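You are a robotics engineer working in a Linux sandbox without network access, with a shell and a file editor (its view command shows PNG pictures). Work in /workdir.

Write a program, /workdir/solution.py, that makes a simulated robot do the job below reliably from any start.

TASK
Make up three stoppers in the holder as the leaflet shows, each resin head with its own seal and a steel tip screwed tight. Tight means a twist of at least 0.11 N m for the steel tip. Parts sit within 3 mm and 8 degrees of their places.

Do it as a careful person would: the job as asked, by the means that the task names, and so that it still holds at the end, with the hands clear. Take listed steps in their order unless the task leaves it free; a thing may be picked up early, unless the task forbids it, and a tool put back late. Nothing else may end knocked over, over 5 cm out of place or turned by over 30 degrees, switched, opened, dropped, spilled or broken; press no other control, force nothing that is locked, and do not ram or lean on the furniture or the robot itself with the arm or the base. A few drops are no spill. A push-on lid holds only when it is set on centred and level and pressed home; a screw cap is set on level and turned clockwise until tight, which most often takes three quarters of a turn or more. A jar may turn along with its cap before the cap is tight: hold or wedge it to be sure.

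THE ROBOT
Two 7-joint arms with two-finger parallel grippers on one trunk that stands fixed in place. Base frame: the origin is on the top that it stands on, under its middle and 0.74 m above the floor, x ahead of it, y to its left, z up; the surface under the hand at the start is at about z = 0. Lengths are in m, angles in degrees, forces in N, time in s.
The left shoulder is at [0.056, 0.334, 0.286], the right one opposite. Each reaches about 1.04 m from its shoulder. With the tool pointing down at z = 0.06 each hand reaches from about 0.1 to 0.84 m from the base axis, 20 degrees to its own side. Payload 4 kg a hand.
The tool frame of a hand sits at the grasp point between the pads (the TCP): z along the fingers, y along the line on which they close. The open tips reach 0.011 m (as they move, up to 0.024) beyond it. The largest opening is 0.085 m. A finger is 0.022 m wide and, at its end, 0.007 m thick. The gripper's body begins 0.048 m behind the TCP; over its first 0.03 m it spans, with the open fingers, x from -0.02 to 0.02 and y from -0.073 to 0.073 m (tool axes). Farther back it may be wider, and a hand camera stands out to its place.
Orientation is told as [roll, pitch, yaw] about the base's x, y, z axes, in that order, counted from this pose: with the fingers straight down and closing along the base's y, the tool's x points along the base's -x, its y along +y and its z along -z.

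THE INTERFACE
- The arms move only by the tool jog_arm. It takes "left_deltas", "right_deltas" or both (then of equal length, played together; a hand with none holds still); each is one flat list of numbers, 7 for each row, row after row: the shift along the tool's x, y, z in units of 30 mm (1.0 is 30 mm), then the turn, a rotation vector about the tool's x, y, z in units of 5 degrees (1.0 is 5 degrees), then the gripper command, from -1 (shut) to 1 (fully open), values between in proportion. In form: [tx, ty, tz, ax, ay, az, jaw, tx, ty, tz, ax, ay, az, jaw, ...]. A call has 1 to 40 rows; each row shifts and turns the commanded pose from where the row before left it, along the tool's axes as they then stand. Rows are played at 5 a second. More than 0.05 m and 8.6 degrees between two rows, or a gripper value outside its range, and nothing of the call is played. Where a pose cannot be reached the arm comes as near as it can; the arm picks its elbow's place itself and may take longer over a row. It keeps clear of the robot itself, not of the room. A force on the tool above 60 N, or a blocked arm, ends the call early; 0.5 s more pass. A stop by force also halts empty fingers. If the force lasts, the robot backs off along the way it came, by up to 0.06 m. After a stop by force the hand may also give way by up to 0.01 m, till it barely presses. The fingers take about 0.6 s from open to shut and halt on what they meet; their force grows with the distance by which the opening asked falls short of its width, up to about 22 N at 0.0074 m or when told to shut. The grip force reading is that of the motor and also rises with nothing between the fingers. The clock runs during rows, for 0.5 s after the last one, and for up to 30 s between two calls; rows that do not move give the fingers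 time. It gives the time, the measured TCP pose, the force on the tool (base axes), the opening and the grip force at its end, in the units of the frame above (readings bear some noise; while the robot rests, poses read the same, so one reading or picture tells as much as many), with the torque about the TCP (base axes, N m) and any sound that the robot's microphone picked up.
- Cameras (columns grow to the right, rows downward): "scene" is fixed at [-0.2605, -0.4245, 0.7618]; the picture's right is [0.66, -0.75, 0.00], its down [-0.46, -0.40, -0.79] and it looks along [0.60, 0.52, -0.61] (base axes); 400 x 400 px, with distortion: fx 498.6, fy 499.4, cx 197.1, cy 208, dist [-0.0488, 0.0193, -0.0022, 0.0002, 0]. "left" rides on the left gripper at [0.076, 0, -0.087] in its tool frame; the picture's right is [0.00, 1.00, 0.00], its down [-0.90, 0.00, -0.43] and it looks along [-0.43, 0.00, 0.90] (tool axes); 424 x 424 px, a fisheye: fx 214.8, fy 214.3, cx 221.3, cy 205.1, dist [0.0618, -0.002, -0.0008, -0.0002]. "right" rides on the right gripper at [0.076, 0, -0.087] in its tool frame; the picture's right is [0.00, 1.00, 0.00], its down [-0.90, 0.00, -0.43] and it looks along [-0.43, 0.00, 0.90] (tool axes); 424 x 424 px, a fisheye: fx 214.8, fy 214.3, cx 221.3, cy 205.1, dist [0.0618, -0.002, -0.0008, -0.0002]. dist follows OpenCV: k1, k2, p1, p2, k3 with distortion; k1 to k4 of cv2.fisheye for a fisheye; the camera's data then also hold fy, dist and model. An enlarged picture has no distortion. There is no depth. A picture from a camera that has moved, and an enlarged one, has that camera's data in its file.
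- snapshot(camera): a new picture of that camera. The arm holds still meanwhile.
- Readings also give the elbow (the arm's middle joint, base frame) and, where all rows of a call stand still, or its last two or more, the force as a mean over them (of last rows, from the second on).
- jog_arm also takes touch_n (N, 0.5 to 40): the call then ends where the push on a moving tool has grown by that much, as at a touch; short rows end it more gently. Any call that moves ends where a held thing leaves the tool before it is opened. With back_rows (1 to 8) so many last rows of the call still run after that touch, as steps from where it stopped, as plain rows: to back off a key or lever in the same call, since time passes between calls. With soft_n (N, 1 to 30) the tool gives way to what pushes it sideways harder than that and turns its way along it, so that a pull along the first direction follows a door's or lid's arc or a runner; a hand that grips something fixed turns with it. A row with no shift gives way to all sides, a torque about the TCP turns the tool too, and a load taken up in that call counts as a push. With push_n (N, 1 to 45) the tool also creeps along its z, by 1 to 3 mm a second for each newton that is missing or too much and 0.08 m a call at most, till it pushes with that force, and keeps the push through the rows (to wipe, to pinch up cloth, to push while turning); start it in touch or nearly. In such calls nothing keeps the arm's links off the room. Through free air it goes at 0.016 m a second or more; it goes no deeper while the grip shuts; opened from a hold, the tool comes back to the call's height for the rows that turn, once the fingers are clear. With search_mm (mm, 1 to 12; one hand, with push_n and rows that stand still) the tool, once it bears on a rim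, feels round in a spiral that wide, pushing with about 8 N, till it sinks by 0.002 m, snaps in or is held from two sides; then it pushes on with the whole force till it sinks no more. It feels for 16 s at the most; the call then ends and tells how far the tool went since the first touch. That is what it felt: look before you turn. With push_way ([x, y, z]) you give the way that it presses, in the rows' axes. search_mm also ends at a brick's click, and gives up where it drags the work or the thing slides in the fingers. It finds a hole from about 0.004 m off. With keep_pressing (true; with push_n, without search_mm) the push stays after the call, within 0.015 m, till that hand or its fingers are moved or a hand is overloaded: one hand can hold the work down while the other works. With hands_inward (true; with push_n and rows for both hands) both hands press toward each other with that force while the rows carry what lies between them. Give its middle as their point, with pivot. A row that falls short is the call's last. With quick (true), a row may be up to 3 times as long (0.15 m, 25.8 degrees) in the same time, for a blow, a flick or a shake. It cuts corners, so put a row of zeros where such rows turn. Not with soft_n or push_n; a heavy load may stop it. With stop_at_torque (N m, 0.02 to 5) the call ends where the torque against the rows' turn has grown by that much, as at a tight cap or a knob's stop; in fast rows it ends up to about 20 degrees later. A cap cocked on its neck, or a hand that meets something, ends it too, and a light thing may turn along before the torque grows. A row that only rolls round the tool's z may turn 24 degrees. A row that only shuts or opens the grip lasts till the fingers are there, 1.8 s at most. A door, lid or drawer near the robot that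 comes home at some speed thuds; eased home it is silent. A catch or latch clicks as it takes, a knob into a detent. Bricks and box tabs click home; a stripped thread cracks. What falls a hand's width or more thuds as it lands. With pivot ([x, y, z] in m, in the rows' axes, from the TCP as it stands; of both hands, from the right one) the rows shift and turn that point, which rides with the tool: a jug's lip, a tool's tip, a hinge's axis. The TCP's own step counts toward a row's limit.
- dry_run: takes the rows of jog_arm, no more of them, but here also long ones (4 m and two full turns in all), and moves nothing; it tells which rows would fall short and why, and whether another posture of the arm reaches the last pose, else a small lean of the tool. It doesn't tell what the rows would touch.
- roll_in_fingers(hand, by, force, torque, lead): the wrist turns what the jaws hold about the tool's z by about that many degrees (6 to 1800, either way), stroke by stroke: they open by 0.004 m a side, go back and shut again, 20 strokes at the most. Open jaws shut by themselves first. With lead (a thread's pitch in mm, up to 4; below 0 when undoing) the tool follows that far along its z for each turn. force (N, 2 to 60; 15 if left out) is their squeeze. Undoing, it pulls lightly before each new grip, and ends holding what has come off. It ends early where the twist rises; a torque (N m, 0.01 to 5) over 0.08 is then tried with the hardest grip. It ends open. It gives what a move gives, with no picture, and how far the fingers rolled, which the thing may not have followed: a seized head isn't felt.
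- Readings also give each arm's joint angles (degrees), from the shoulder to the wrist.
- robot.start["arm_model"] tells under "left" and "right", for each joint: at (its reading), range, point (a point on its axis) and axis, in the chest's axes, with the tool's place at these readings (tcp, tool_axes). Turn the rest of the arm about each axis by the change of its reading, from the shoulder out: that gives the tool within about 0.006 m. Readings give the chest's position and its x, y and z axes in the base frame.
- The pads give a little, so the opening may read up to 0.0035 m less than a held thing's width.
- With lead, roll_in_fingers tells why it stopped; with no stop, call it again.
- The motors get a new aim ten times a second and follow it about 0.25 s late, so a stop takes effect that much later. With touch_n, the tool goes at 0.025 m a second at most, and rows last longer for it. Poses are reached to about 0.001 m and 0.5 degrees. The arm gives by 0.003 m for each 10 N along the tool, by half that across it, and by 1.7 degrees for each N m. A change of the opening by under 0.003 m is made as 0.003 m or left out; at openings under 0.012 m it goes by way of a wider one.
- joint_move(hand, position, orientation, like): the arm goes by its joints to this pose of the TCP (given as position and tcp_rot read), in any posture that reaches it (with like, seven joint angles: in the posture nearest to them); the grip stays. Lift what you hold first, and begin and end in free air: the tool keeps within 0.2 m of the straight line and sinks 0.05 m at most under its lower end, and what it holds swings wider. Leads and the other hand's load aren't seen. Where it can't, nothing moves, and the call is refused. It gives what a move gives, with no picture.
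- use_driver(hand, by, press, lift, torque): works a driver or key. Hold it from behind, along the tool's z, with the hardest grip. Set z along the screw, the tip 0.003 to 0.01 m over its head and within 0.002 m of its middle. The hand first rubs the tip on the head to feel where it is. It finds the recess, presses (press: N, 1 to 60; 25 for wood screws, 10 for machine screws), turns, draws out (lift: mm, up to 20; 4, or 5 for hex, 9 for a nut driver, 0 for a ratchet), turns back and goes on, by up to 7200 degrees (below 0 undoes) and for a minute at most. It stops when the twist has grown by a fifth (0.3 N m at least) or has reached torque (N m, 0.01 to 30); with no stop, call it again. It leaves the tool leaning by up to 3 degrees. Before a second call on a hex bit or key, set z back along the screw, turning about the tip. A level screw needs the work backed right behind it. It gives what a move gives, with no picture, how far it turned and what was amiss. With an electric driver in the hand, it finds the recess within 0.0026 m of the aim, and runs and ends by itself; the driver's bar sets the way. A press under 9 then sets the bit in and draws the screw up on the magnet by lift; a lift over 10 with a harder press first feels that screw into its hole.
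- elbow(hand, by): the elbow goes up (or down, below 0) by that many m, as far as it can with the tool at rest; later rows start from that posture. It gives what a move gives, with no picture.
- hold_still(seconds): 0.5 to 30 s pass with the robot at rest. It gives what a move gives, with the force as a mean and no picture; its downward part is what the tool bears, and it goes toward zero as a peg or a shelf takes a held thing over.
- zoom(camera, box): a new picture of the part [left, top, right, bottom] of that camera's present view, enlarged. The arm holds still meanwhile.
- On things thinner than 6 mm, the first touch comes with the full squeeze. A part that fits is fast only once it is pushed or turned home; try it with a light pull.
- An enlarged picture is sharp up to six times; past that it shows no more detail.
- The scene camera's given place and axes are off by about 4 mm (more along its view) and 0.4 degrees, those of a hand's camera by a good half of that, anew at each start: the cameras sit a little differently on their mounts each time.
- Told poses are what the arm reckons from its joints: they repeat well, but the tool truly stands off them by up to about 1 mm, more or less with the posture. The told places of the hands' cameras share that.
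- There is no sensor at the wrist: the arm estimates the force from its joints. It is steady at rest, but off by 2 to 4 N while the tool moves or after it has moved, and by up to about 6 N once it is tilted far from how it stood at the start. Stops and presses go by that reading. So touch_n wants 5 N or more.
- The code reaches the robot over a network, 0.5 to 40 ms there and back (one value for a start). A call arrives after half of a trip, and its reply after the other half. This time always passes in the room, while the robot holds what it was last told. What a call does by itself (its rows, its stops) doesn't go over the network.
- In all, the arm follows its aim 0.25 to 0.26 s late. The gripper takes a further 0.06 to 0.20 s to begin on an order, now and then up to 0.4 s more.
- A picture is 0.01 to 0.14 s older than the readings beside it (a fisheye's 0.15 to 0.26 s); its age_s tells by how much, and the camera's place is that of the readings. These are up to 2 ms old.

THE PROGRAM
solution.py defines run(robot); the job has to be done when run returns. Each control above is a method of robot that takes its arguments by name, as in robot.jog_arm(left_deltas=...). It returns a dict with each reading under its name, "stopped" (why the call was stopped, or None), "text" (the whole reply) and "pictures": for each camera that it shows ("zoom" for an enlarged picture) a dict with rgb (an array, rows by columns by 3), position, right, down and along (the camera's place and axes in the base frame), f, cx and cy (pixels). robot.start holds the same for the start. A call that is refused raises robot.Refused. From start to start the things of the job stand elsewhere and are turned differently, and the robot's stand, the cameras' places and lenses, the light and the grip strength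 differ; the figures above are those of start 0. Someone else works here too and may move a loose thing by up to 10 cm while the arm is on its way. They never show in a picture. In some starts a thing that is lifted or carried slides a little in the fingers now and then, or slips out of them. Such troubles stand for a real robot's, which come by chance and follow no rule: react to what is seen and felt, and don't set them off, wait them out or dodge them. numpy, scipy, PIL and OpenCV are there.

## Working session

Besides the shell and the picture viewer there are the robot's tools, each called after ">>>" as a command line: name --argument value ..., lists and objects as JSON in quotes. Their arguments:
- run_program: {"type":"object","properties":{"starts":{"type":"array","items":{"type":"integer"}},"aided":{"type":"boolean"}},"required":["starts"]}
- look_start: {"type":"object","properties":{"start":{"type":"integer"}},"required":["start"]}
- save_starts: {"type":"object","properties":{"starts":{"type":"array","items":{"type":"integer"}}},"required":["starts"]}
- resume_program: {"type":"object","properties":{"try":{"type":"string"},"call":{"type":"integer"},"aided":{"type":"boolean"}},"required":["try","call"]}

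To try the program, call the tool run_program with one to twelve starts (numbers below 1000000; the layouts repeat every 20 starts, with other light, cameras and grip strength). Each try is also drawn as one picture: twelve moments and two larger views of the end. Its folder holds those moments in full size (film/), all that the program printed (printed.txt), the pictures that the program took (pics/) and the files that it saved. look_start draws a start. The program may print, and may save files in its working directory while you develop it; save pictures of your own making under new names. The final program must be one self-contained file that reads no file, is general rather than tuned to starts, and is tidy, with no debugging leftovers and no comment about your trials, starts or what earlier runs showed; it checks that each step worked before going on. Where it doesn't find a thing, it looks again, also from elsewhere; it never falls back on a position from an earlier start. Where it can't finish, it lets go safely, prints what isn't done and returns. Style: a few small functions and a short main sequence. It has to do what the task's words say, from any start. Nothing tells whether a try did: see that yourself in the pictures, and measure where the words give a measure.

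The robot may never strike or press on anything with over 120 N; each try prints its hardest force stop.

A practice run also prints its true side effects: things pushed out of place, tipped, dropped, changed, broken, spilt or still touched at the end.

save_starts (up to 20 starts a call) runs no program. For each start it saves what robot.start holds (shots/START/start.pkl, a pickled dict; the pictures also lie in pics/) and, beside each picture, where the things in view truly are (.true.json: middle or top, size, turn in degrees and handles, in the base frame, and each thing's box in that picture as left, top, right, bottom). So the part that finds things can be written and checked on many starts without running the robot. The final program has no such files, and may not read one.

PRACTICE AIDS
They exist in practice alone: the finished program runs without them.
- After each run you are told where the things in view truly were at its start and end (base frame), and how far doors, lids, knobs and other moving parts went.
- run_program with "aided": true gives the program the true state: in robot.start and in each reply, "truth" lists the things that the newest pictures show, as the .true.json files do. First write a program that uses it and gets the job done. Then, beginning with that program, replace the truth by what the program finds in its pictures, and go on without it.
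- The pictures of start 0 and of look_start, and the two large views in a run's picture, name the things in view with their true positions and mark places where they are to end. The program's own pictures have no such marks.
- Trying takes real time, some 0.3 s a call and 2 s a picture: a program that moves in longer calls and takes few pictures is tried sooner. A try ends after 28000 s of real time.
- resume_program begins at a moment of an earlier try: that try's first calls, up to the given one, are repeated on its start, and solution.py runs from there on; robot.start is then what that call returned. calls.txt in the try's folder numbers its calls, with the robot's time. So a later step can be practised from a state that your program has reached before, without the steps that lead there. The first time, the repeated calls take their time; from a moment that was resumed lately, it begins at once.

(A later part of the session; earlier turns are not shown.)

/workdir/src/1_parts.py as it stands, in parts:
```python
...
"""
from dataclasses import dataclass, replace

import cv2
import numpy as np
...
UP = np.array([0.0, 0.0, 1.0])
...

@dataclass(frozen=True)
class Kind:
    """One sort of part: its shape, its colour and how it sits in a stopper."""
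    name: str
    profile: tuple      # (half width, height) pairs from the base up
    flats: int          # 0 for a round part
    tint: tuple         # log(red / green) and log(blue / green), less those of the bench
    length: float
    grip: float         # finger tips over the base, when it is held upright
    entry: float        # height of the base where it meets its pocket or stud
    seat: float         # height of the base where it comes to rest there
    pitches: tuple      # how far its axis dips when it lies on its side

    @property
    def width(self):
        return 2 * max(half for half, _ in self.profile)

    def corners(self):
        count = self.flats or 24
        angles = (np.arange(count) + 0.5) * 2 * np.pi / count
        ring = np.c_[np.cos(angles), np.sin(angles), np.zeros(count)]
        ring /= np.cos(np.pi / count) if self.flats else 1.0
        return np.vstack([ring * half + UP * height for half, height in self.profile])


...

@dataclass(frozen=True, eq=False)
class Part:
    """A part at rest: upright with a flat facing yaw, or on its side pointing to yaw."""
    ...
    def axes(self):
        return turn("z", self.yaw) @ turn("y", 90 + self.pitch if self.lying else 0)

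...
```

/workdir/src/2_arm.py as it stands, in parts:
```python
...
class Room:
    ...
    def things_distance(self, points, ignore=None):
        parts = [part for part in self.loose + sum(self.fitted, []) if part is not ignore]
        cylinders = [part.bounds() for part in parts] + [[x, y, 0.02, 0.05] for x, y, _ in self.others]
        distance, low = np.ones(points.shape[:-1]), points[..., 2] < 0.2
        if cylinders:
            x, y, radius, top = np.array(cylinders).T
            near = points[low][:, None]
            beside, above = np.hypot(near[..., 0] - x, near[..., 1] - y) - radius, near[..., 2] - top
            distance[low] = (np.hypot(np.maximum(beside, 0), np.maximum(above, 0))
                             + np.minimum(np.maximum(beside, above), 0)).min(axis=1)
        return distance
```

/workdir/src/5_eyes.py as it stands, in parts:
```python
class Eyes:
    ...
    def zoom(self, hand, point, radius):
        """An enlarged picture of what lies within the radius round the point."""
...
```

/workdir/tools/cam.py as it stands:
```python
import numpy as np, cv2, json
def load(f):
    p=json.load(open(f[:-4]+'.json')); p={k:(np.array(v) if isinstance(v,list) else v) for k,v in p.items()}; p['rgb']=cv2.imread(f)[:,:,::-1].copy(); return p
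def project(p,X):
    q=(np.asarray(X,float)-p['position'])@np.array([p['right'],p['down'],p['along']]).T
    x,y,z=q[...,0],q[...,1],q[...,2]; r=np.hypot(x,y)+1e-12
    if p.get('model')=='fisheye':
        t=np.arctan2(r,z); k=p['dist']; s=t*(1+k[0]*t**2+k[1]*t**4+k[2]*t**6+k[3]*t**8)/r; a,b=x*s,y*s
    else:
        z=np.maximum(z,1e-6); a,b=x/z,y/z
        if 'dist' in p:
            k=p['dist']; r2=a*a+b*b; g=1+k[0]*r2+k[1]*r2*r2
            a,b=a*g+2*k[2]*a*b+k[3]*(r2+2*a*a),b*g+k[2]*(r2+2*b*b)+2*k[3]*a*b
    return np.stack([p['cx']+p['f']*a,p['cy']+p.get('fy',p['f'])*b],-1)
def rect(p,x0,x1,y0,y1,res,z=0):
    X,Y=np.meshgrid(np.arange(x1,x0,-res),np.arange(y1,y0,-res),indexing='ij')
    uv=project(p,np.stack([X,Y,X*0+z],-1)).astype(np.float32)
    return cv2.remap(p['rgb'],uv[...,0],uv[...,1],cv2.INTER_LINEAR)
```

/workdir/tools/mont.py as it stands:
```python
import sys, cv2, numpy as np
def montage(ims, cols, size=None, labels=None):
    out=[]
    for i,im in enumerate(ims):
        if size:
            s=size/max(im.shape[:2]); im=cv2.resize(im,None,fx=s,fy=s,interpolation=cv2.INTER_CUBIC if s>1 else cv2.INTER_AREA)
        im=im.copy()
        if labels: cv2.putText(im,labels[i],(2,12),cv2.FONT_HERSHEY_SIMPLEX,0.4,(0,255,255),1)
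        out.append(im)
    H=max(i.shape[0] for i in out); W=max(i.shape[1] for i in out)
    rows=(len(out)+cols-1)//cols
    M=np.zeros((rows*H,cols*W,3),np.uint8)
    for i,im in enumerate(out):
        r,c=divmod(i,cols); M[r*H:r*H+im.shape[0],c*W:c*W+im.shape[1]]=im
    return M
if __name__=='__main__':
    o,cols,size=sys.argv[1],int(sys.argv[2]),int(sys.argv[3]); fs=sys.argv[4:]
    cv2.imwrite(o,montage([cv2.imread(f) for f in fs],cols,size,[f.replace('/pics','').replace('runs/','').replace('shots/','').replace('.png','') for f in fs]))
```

View /workdir/tmp/big1.png

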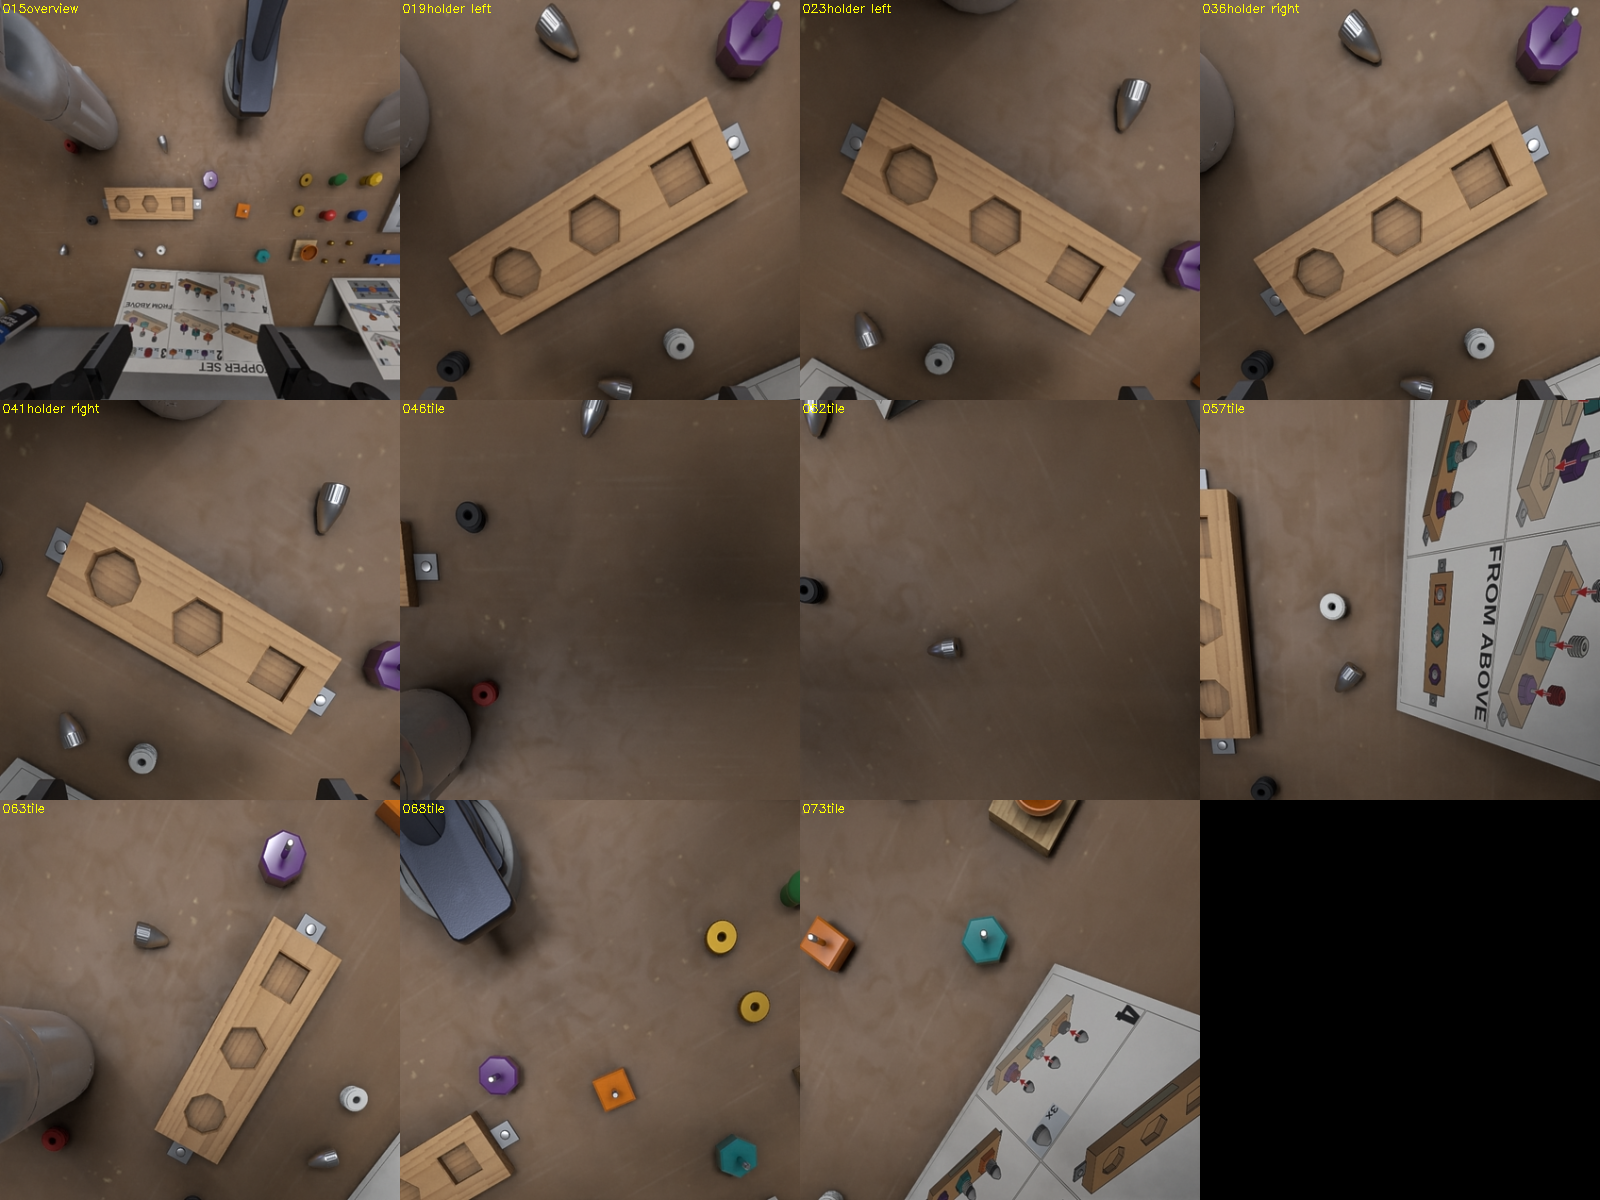

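View /workdir/tmp/sm1.png

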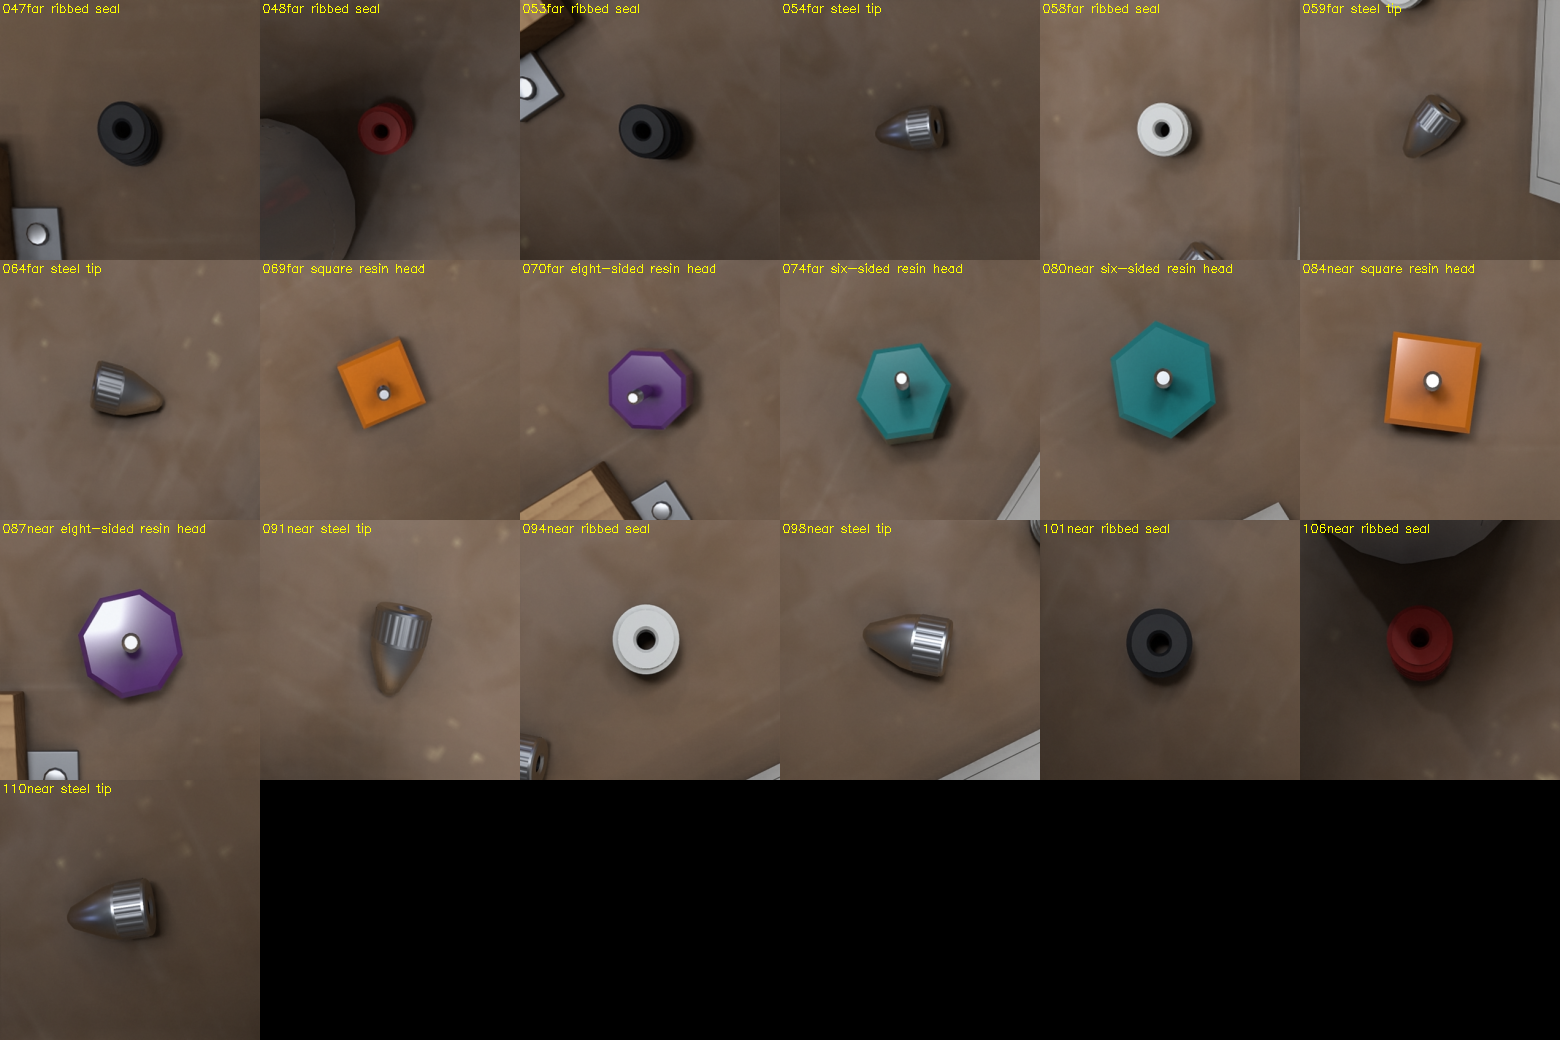

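View /workdir/tmp/big8.png

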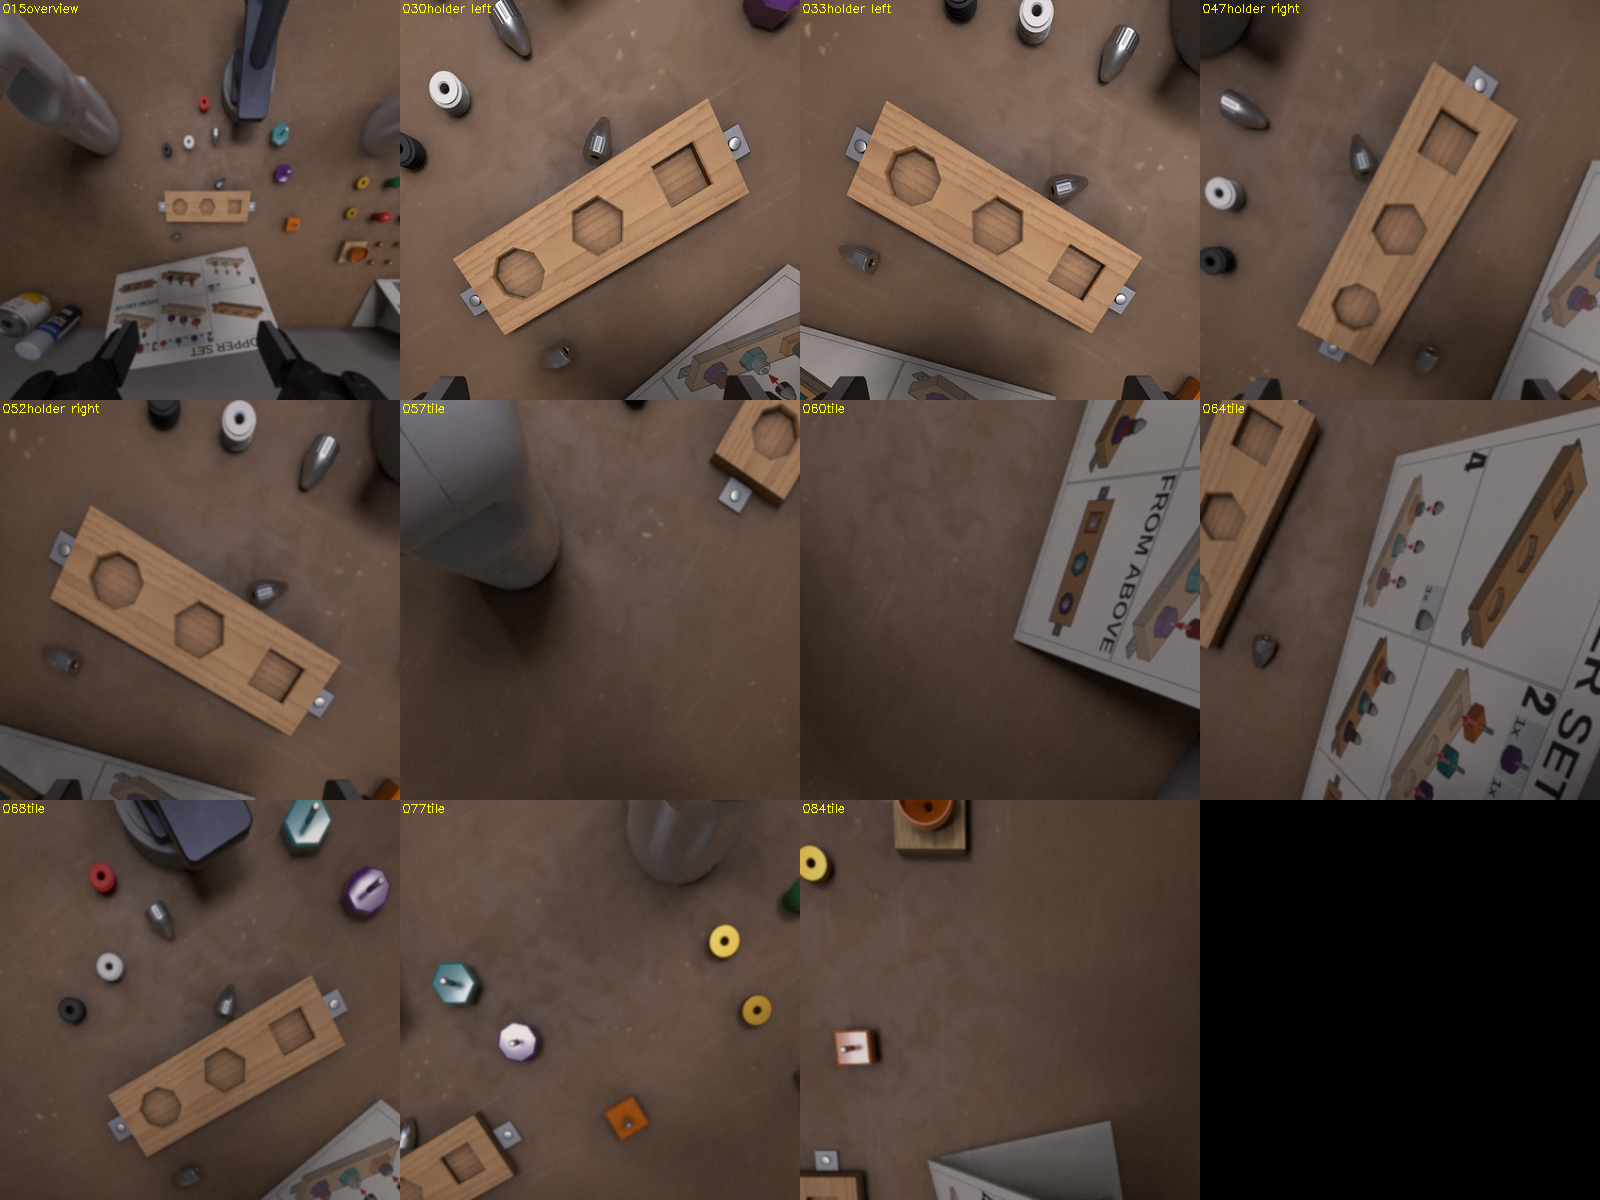

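View /workdir/tmp/sm8.png

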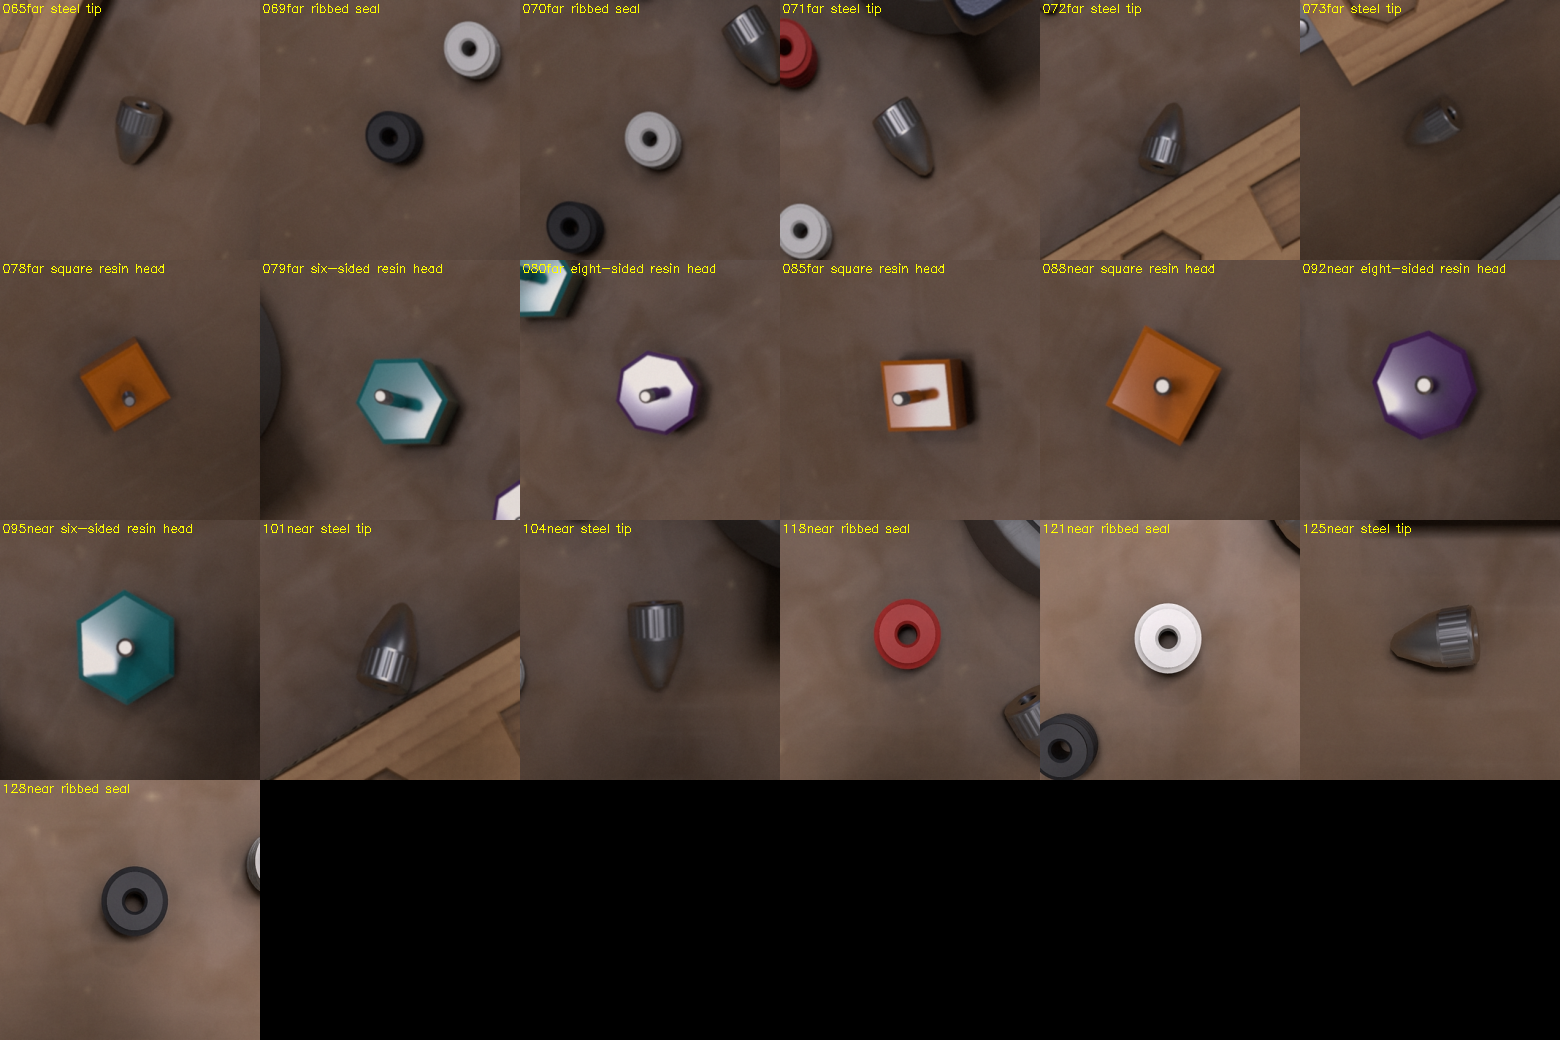

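View /workdir/tmp/big17.png

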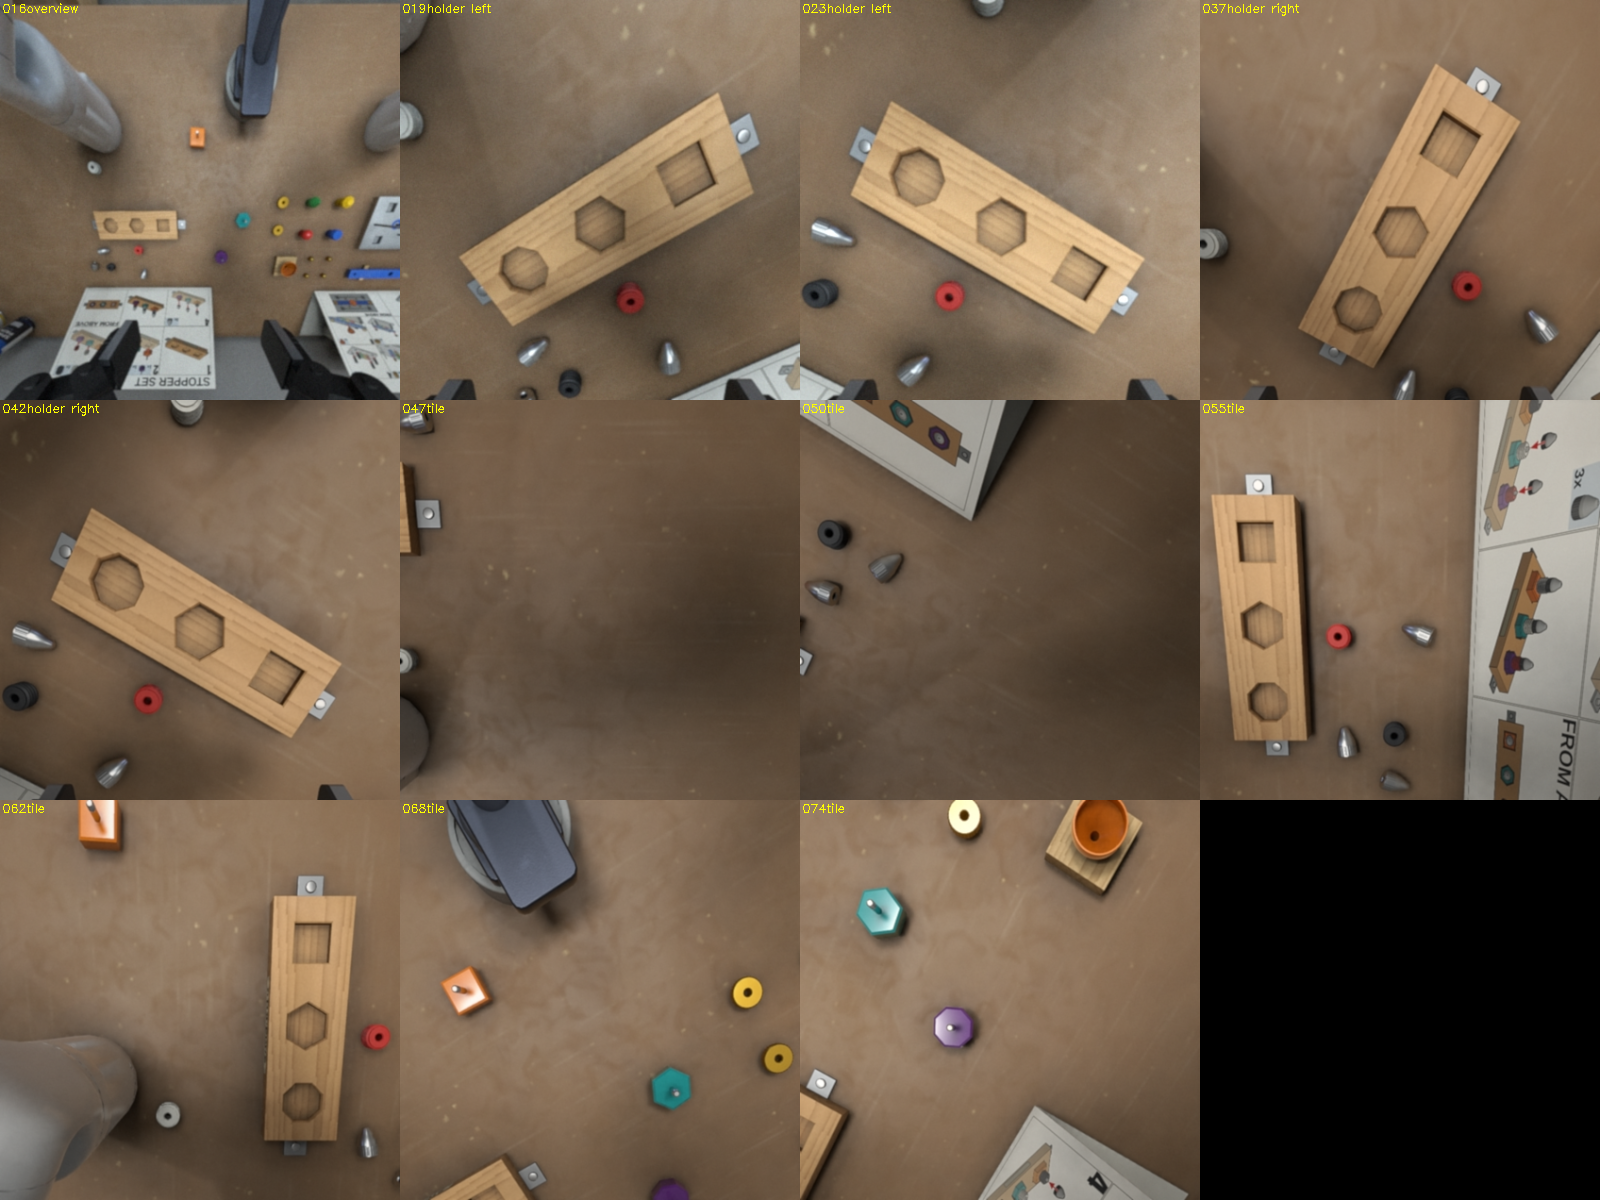

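```bash
cd /workdir
cat > tools/data.py <<'EOF'
import json,glob,numpy as np,cv2,sys
sys.path.insert(0,'/workdir/tools')
from cam import load
from mont import montage
def source(*names):
    g={'__name__':'sol'}; import types; m=types.ModuleType('sol'); sys.modules['sol']=m
    exec(''.join(open(f).read() for f in sorted(glob.glob('/workdir/src/*.py')) if not names or f.split('/')[-1][0] in names),m.__dict__); return m.__dict__
def shots(runs):
    for r in runs:
        d=json.load(open(r+'/log.json'))
        for f,l in zip(sorted(glob.glob(r+'/pics/*zoom.png')),d['log']):
            yield r,f,l,d
EOF
python3 - <<'EOF'
import sys; sys.path.insert(0,'tools')
from data import *
ims=[]
for r,f,l,d in shots(['runs/011_start1','runs/011_start8','runs/011_start17']):
    if l=='near steel tip': ims.append(cv2.imread(f)[110:314,110:314])
ims+= [cv2.imread(f) for f in []]
cv2.imwrite('tmp/a.png',montage([np.clip(i*1.6,0,255).astype(np.uint8) for i in ims[:8]],4,400))
print(load(f).keys(), load(f)['f'], load(f)['cx'])
EOF
ls runs runs/005_start0/pics runs/009_start0/pics | tr '\n' ' '
```

```text
dict_keys(['position', 'right', 'down', 'along', 'f', 'cx', 'cy', 'age_s', 'rgb']) 1003.4 210.9
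runs: 002_start0 003_start1 003_start2 003_start5 003_start9 004_start0 005_start0 006_start0 007_start0 008_start0 009_start0 010_start0 011_start1 011_start17 011_start8  runs/005_start0/pics: 000_left.json 000_left.png 000_right.json 000_right.png 000_scene.json 000_scene.png 006_zoom.json 006_zoom.png 009_zoom.json 009_zoom.png 013_zoom.json 013_zoom.png 016_zoom.json 016_zoom.png 021_zoom.json 021_zoom.png 024_zoom.json 024_zoom.png 029_zoom.json 029_zoom.png 032_zoom.json 032_zoom.png 036_zoom.json 036_zoom.png 040_zoom.json 040_zoom.png 043_zoom.json 043_zoom.png 047_zoom.json 047_zoom.png 050_zoom.json 050_zoom.png 053_zoom.json 053_zoom.png 057_zoom.json 057_zoom.png 060_zoom.json 060_zoom.png  runs/009_start0/pics: 052_zoom.json 052_zoom.png 053_right.json 053_right.png 056_right.json 056_right.png 059_right.json 059_right.png 062_zoom.json 062_zoom.png 063_right.json 063_right.png 067_right.json 067_right.png 068_zoom.json 068_zoom.png 072_right.json 072_right.png 076_zoom.json 076_zoom.png 077_right.json 077_right.png 082_zoom.json 082_zoom.png 083_right.json 083_right.png 085_zoom.json 085_zoom.png 086_right.json 086_right.png 089_right.json 089_right.png 090_zoom.json 090_zoom.png 093_right.json 093_right.png 094_zoom.json 094_zoom.png 097_right.json 097_right.png 098_zoom.json 098_zoom.png 101_right.json 101_right.png 102_zoom.json 102_zoom.png 
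```

View /workdir/tmp/a.png

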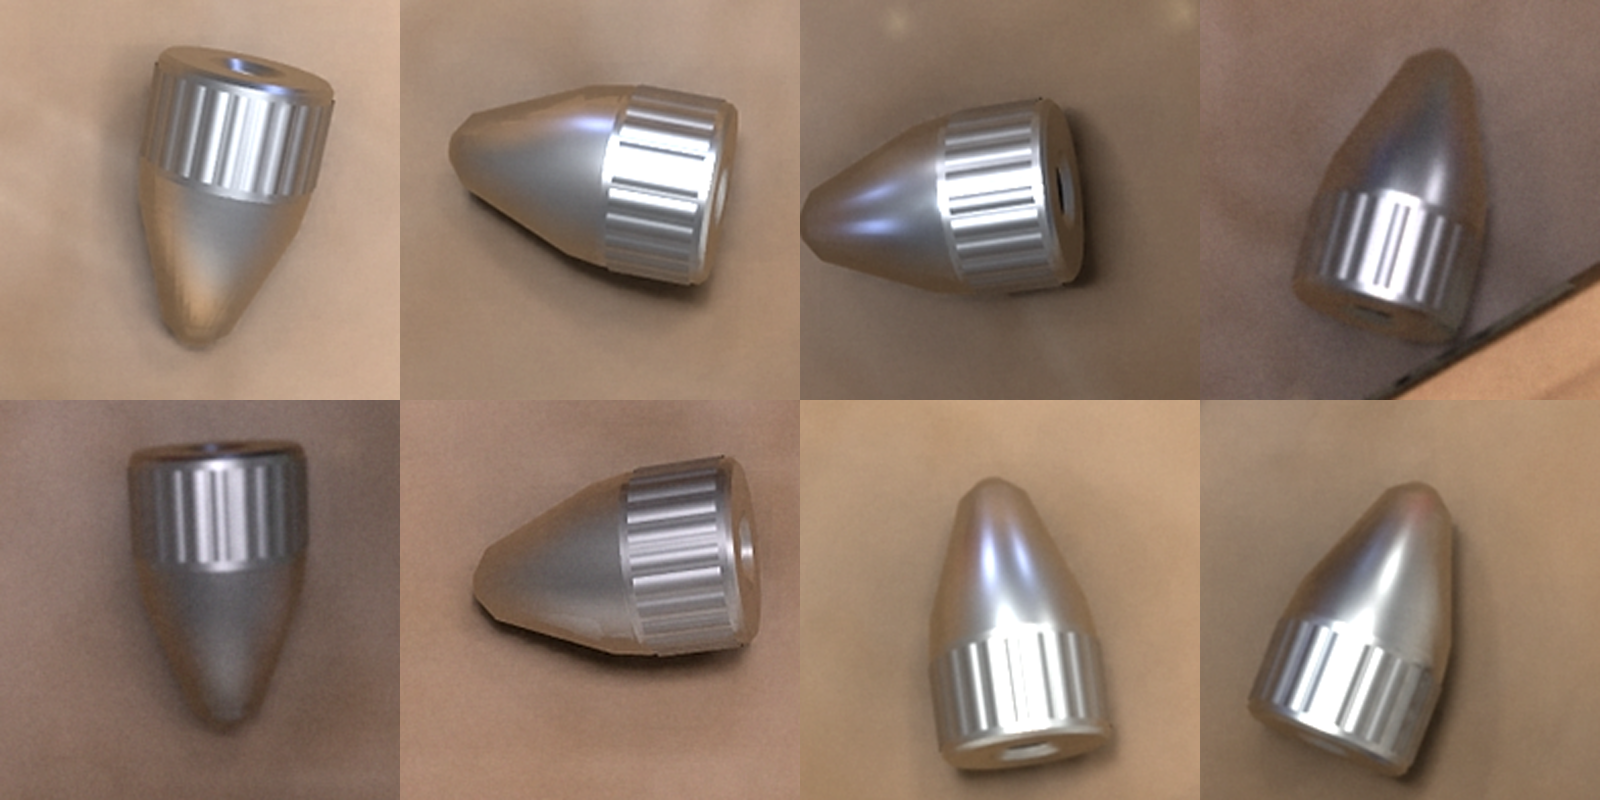

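```bash
cd /workdir; cat > src/4_vision.py <<'EOF'
class Picture:
    """An enlarged picture with its camera; pixels are complex numbers, column + 1j * row."""

    def __init__(self, data, offset):
        self.axes = np.array([data["right"], data["down"], data["along"]])
        self.eye = data["position"] + offset @ self.axes
        self.f, self.centre = data["f"], complex(data["cx"], data["cy"])
        red, green, blue = cv2.split(np.log(np.float32(data["rgb"]) + 8))
        self.colour = cv2.merge([(red + green + blue) / 3, red - green, blue - green])
        self.fields = {}

    def pixel(self, points):
        x, y, z = np.moveaxis((points - self.eye) @ self.axes.T, -1, 0)
        return self.centre + self.f * (x + 1j * y) / np.maximum(z, 1e-3)

    def point(self, pixel, height):
        """Where the pixel's line of sight is at this height."""
        slope = (pixel - self.centre) / self.f
        ray = np.array([slope.real, slope.imag, 1.0]) @ self.axes
        return self.eye + ray * (height - self.eye[2]) / ray[2]

    def scale(self, point):
        """Pixels to the metre at this point."""
        return self.f / ((point - self.eye) @ self.axes[2])

    def shows(self, points, border=0):
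        pixels, size = self.pixel(points) - self.centre, len(self.colour) / 2 - border
        return (np.abs(pixels.real) < size) & (np.abs(pixels.imag) < size)

    def edges(self, blur):
        """Twice the direction of the edge at each pixel, with a size near 1 on a clear edge."""
        if blur not in self.fields:
            smooth = cv2.GaussianBlur(self.colour, (0, 0), blur)
            along = cv2.Sobel(smooth, -1, 0, 1) - 1j * cv2.Sobel(smooth, -1, 1, 0)
            along /= np.median(np.abs(along), axis=(0, 1)) + 1e-4
            energy = (np.abs(along) ** 2).sum(axis=2)
            crest = cv2.dilate(energy, np.ones((2 * round(blur) + 1,) * 2))
            self.fields[blur] = np.pad((along ** 2).sum(axis=2) / (crest + 20), 1)
        return self.fields[blur]


def sample(image, pixels):
    """The image at the nearest pixels; outside it, at its border."""
    rows, columns = (np.clip(np.rint(x).astype(int), 0, size - 1)
                     for x, size in zip((pixels.imag, pixels.real), image.shape))
    return image[rows, columns]


def hull(pixels):
    """The strokes round a cloud of pixels, as pairs of ends."""
    ends = pixels[cv2.convexHull(np.float32(np.c_[pixels.real, pixels.imag]), returnPoints=False)[:, 0]]
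    return np.c_[ends, np.roll(ends, -1)]


def spread(strokes, count):
    """Evenly spaced pixels on the strokes, and the strokes' directions there."""
    lines = strokes[:, 1] - strokes[:, 0]
    ends = np.cumsum(np.abs(lines))
    way = (np.arange(count) + 0.5) * ends[-1] / count
    which = np.searchsorted(ends, way)
    directions = lines[which] / np.abs(lines[which])
    return strokes[which, 1] - (ends[which] - way) * directions, directions


def match(picture, shapes, reach, step):
    """The shape whose outline, shifted within reach, lies best on edges; and how well, up to 1."""
    scale = picture.scale(shapes[0].middle)
    edges = picture.edges(max(1.0, round(0.7 * step * scale)))
    line = np.arange(-round(reach / step), round(reach / step) + 1) * step * scale
    shifts = (line + 1j * line[:, None]).ravel()
    best = (-np.inf, None, None)
    for shape in shapes:
        pixels, directions = spread(shape.strokes(picture), 120)
        scores = (sample(edges, pixels + shifts[:, None] + (1 + 1j)) @ directions.conj() ** 2).real / len(pixels)
        if scores.max() > best[0]:
            best = (scores.max(), shape, shifts[scores.argmax()])
    score, shape, shift = best
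    return shape.moved(picture.point(picture.pixel(shape.middle) + shift, shape.middle[2]) - shape.middle), score
EOF
python3 - <<'EOF'
import re
s=open('/workdir/src/1_parts.py').read()
a=s.index('@dataclass(frozen=True)\nclass Kind'); b=s.index('@dataclass(frozen=True, eq=False)\nclass Part')
s=s[:a]+'''def lathe(profile, flats=0):
    """The corners of a prism or, with no flats, of a round body, from (half width, height) pairs."""
    count = flats or 24
    angles = (np.arange(count) + 0.5) * 2 * np.pi / count
    ring = np.c_[np.cos(angles), np.sin(angles), np.zeros(count)] / (np.cos(np.pi / count) if flats else 1)
    return np.vstack([ring * half + UP * height for half, height in profile])


@dataclass(frozen=True, eq=False)
class Kind:
    """One sort of part: its shape, its colour and how it sits in a stopper."""
    name: str
    width: float
    flats: int          # 0 for a round part
    body: np.ndarray    # corners round the z axis, with the base at 0
    core: np.ndarray    # likewise for its stud, bore or point
    tint: tuple         # log(red / green) and log(blue / green), less those of the bench
    grip: float         # finger tips over the base, when it is held upright
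    entry: float        # height of the base where it meets its pocket or stud
    seat: float         # height of the base where it comes to rest there
    pitches: tuple = (0,)   # how far its axis may dip when it lies on its side


def head(name, width, flats, tint):
    body = lathe([(width / 2, 0.0), (width / 2, 0.0245), (width / 2 - 0.0015, 0.026)], flats)
    return Kind(name, width, flats, body, lathe([(0.003, 0.026), (0.003, 0.055)]), tint, 0.015, 0.027, 0.015)


def seal(name, tint):
    body = lathe([(0.0095, 0.0), (0.011, 0.003), (0.011, 0.019), (0.0095, 0.022)])
    return Kind(name, 0.022, 0, body, lathe([(0.0035, 0.022)]), tint, 0.004, 0.070, 0.041)


HEADS = (head("square head", 0.032, 4, (0.4, -1.2)),
         head("six-sided head", 0.036, 6, (-1.3, 0.25)),
         head("eight-sided head", 0.036, 8, (0.4, 1.1)))
SEALS = (seal("black seal", (-0.25, 0.3)),
         seal("white seal", (-0.25, 0.25)),
         seal("red seal", (1.0, 0.15)))
TIP = Kind("steel tip", 0.02, 0,
           lathe([(0.009, 0.0), (0.01, 0.0015), (0.01, 0.012), (0.009, 0.017), (0.0036, 0.029), (0.0012, 0.031)]),
           lathe([(0.0012, 0.031)]), (-0.2, 0.2), 0.0025, 0.070, 0.066, (13, 8, 22))
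KNURL = lathe([(0.01, 0.002), (0.01, 0.011)]).reshape(2, -1, 3).transpose(1, 0, 2)
TIP_HOME = 0.063


'''+s[b:]
a=s.index('    @property\n    def base(self)'); b=s.index('@dataclass(frozen=True, eq=False)\nclass Slab')
s=s[:a]+'''    @cached_property
    def base(self):
        return self.foot - UP * (self.kind.body @ self.axes[2]).min()

    @cached_property
    def middle(self):
        return self.base + self.axes[:, 2] * self.kind.body[:, 2].max() / 2

    @cached_property
    def bounds(self):
        """An upright cylinder round the part, as x, y, radius and top."""
        corners = self.world(np.vstack([self.kind.body, self.kind.core]))
        radius = np.linalg.norm((corners - self.middle)[:, :2], axis=1).max()
        return [*self.middle[:2], radius, corners[:, 2].max()]

    def world(self, points):
        return points @ self.axes.T + self.base

    def moved(self, shift):
        return replace(self, foot=self.foot + shift)

    def turned(self, degrees, pitch):
        other = replace(self, yaw=self.yaw + degrees, pitch=pitch)
        return other.moved((self.middle - other.middle) * [1, 1, 0])

    def strokes(self, picture):
        strokes = [hull(picture.pixel(self.world(corners))) for corners in (self.kind.body, self.kind.core)]
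        if self.kind is TIP:
            sight = (picture.eye - self.middle) @ self.axes
            facing = KNURL[:, 0, :2] @ sight[:2] > 0.007 * np.linalg.norm(sight)
            strokes.append(picture.pixel(self.world(KNURL[facing])))
        return np.vstack(strokes)


'''+s[b:]
s=s.replace('    @property\n    def axes(self)','    @cached_property\n    def axes(self)').replace('from dataclasses import dataclass, replace\n','from dataclasses import dataclass, replace\nfrom functools import cached_property\n')
open('/workdir/src/1_parts.py','w').write(s)
s=open('/workdir/src/2_arm.py').read().replace('part.bounds()','part.bounds'); open('/workdir/src/2_arm.py','w').write(s)
EOF
cat >> src/4_vision.py <<'EOF'


def poses(kind, middle, lying):
    """The ways in which a part may rest with its middle over this point of a surface."""
    if lying:
        return [Part(kind, middle).turned(yaw, kind.pitches[0]) for yaw in range(0, 360, 12)]
    return [Part(kind, middle, yaw) for yaw in np.arange(0, 360 / kind.flats, 8)] if kind.flats else [Part(kind, middle)]


def refine(picture, part):
    for span, reach, step in ((8, 0.002, 0.0005), (3, 0.0008, 0.0002)):
        turns = np.linspace(-span, span, 7) if part.lying or part.kind.flats else [0]
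        pitches = part.kind.pitches if part.lying else [None]
        part, score = match(picture, [part.turned(t, pitch) for t in turns for pitch in pitches], reach, step)
    return part, score
EOF
cat > tmp/t1.py <<'EOF'
import sys,time; sys.path.insert(0,'tools')
from data import *
S=source('1','4'); globals().update(S)
def draw(im,pic,shape,col=(0,255,0)):
    for a,b in shape.strokes(pic): cv2.line(im,(int(a.real*16),int(a.imag*16)),(int(b.real*16),int(b.imag*16)),col,1,cv2.LINE_AA,4)
ims=[];labs=[]
if __name__=='__main__':
  for r,f,l,d in shots(['runs/011_start1','runs/011_start8','runs/011_start17']):
    if not l.startswith(('far','near')): continue
    t0=time.time(); pic=Picture(load(f),np.zeros(3)); c=pic.point(pic.centre,0.013); c[2]=0
    res=[]
    for kind in HEADS+SEALS[:1]+(TIP,):
        for lying in (0,1):
            p,s=match(pic,poses(kind,c,lying),0.012,0.001); p,s2=refine(pic,p); res.append((s2,s,p))
    res.sort(key=lambda x:-x[0]); p=res[0][2]
    T=min(d['truth'],key=lambda t:np.linalg.norm(np.array(t['centre'])[:2]-p.middle[:2]))
    print(r[-2:],f[-12:-9],l[:14].ljust(14),' | '.join(f"{q.kind.name[:6]}{'L' if q.lying else 'U'} {a:.2f} {b:.2f}" for a,b,q in res[:3]),((p.middle-T['centre'])*1000)[:2].round(1),round(p.yaw),p.pitch,T['yaw'],T['tilt'],round(time.time()-t0,1))
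    if 'tip' in l:
        im=np.clip(cv2.imread(f)*1.5,0,255).astype(np.uint8); draw(im,pic,p); ims.append(im[100:324,100:324]); labs.append(f[-12:-9])
  cv2.imwrite('tmp/a.png',montage(ims,7,224,labs))
EOF
python3 tmp/t1.py
```

```text
(no output)
```

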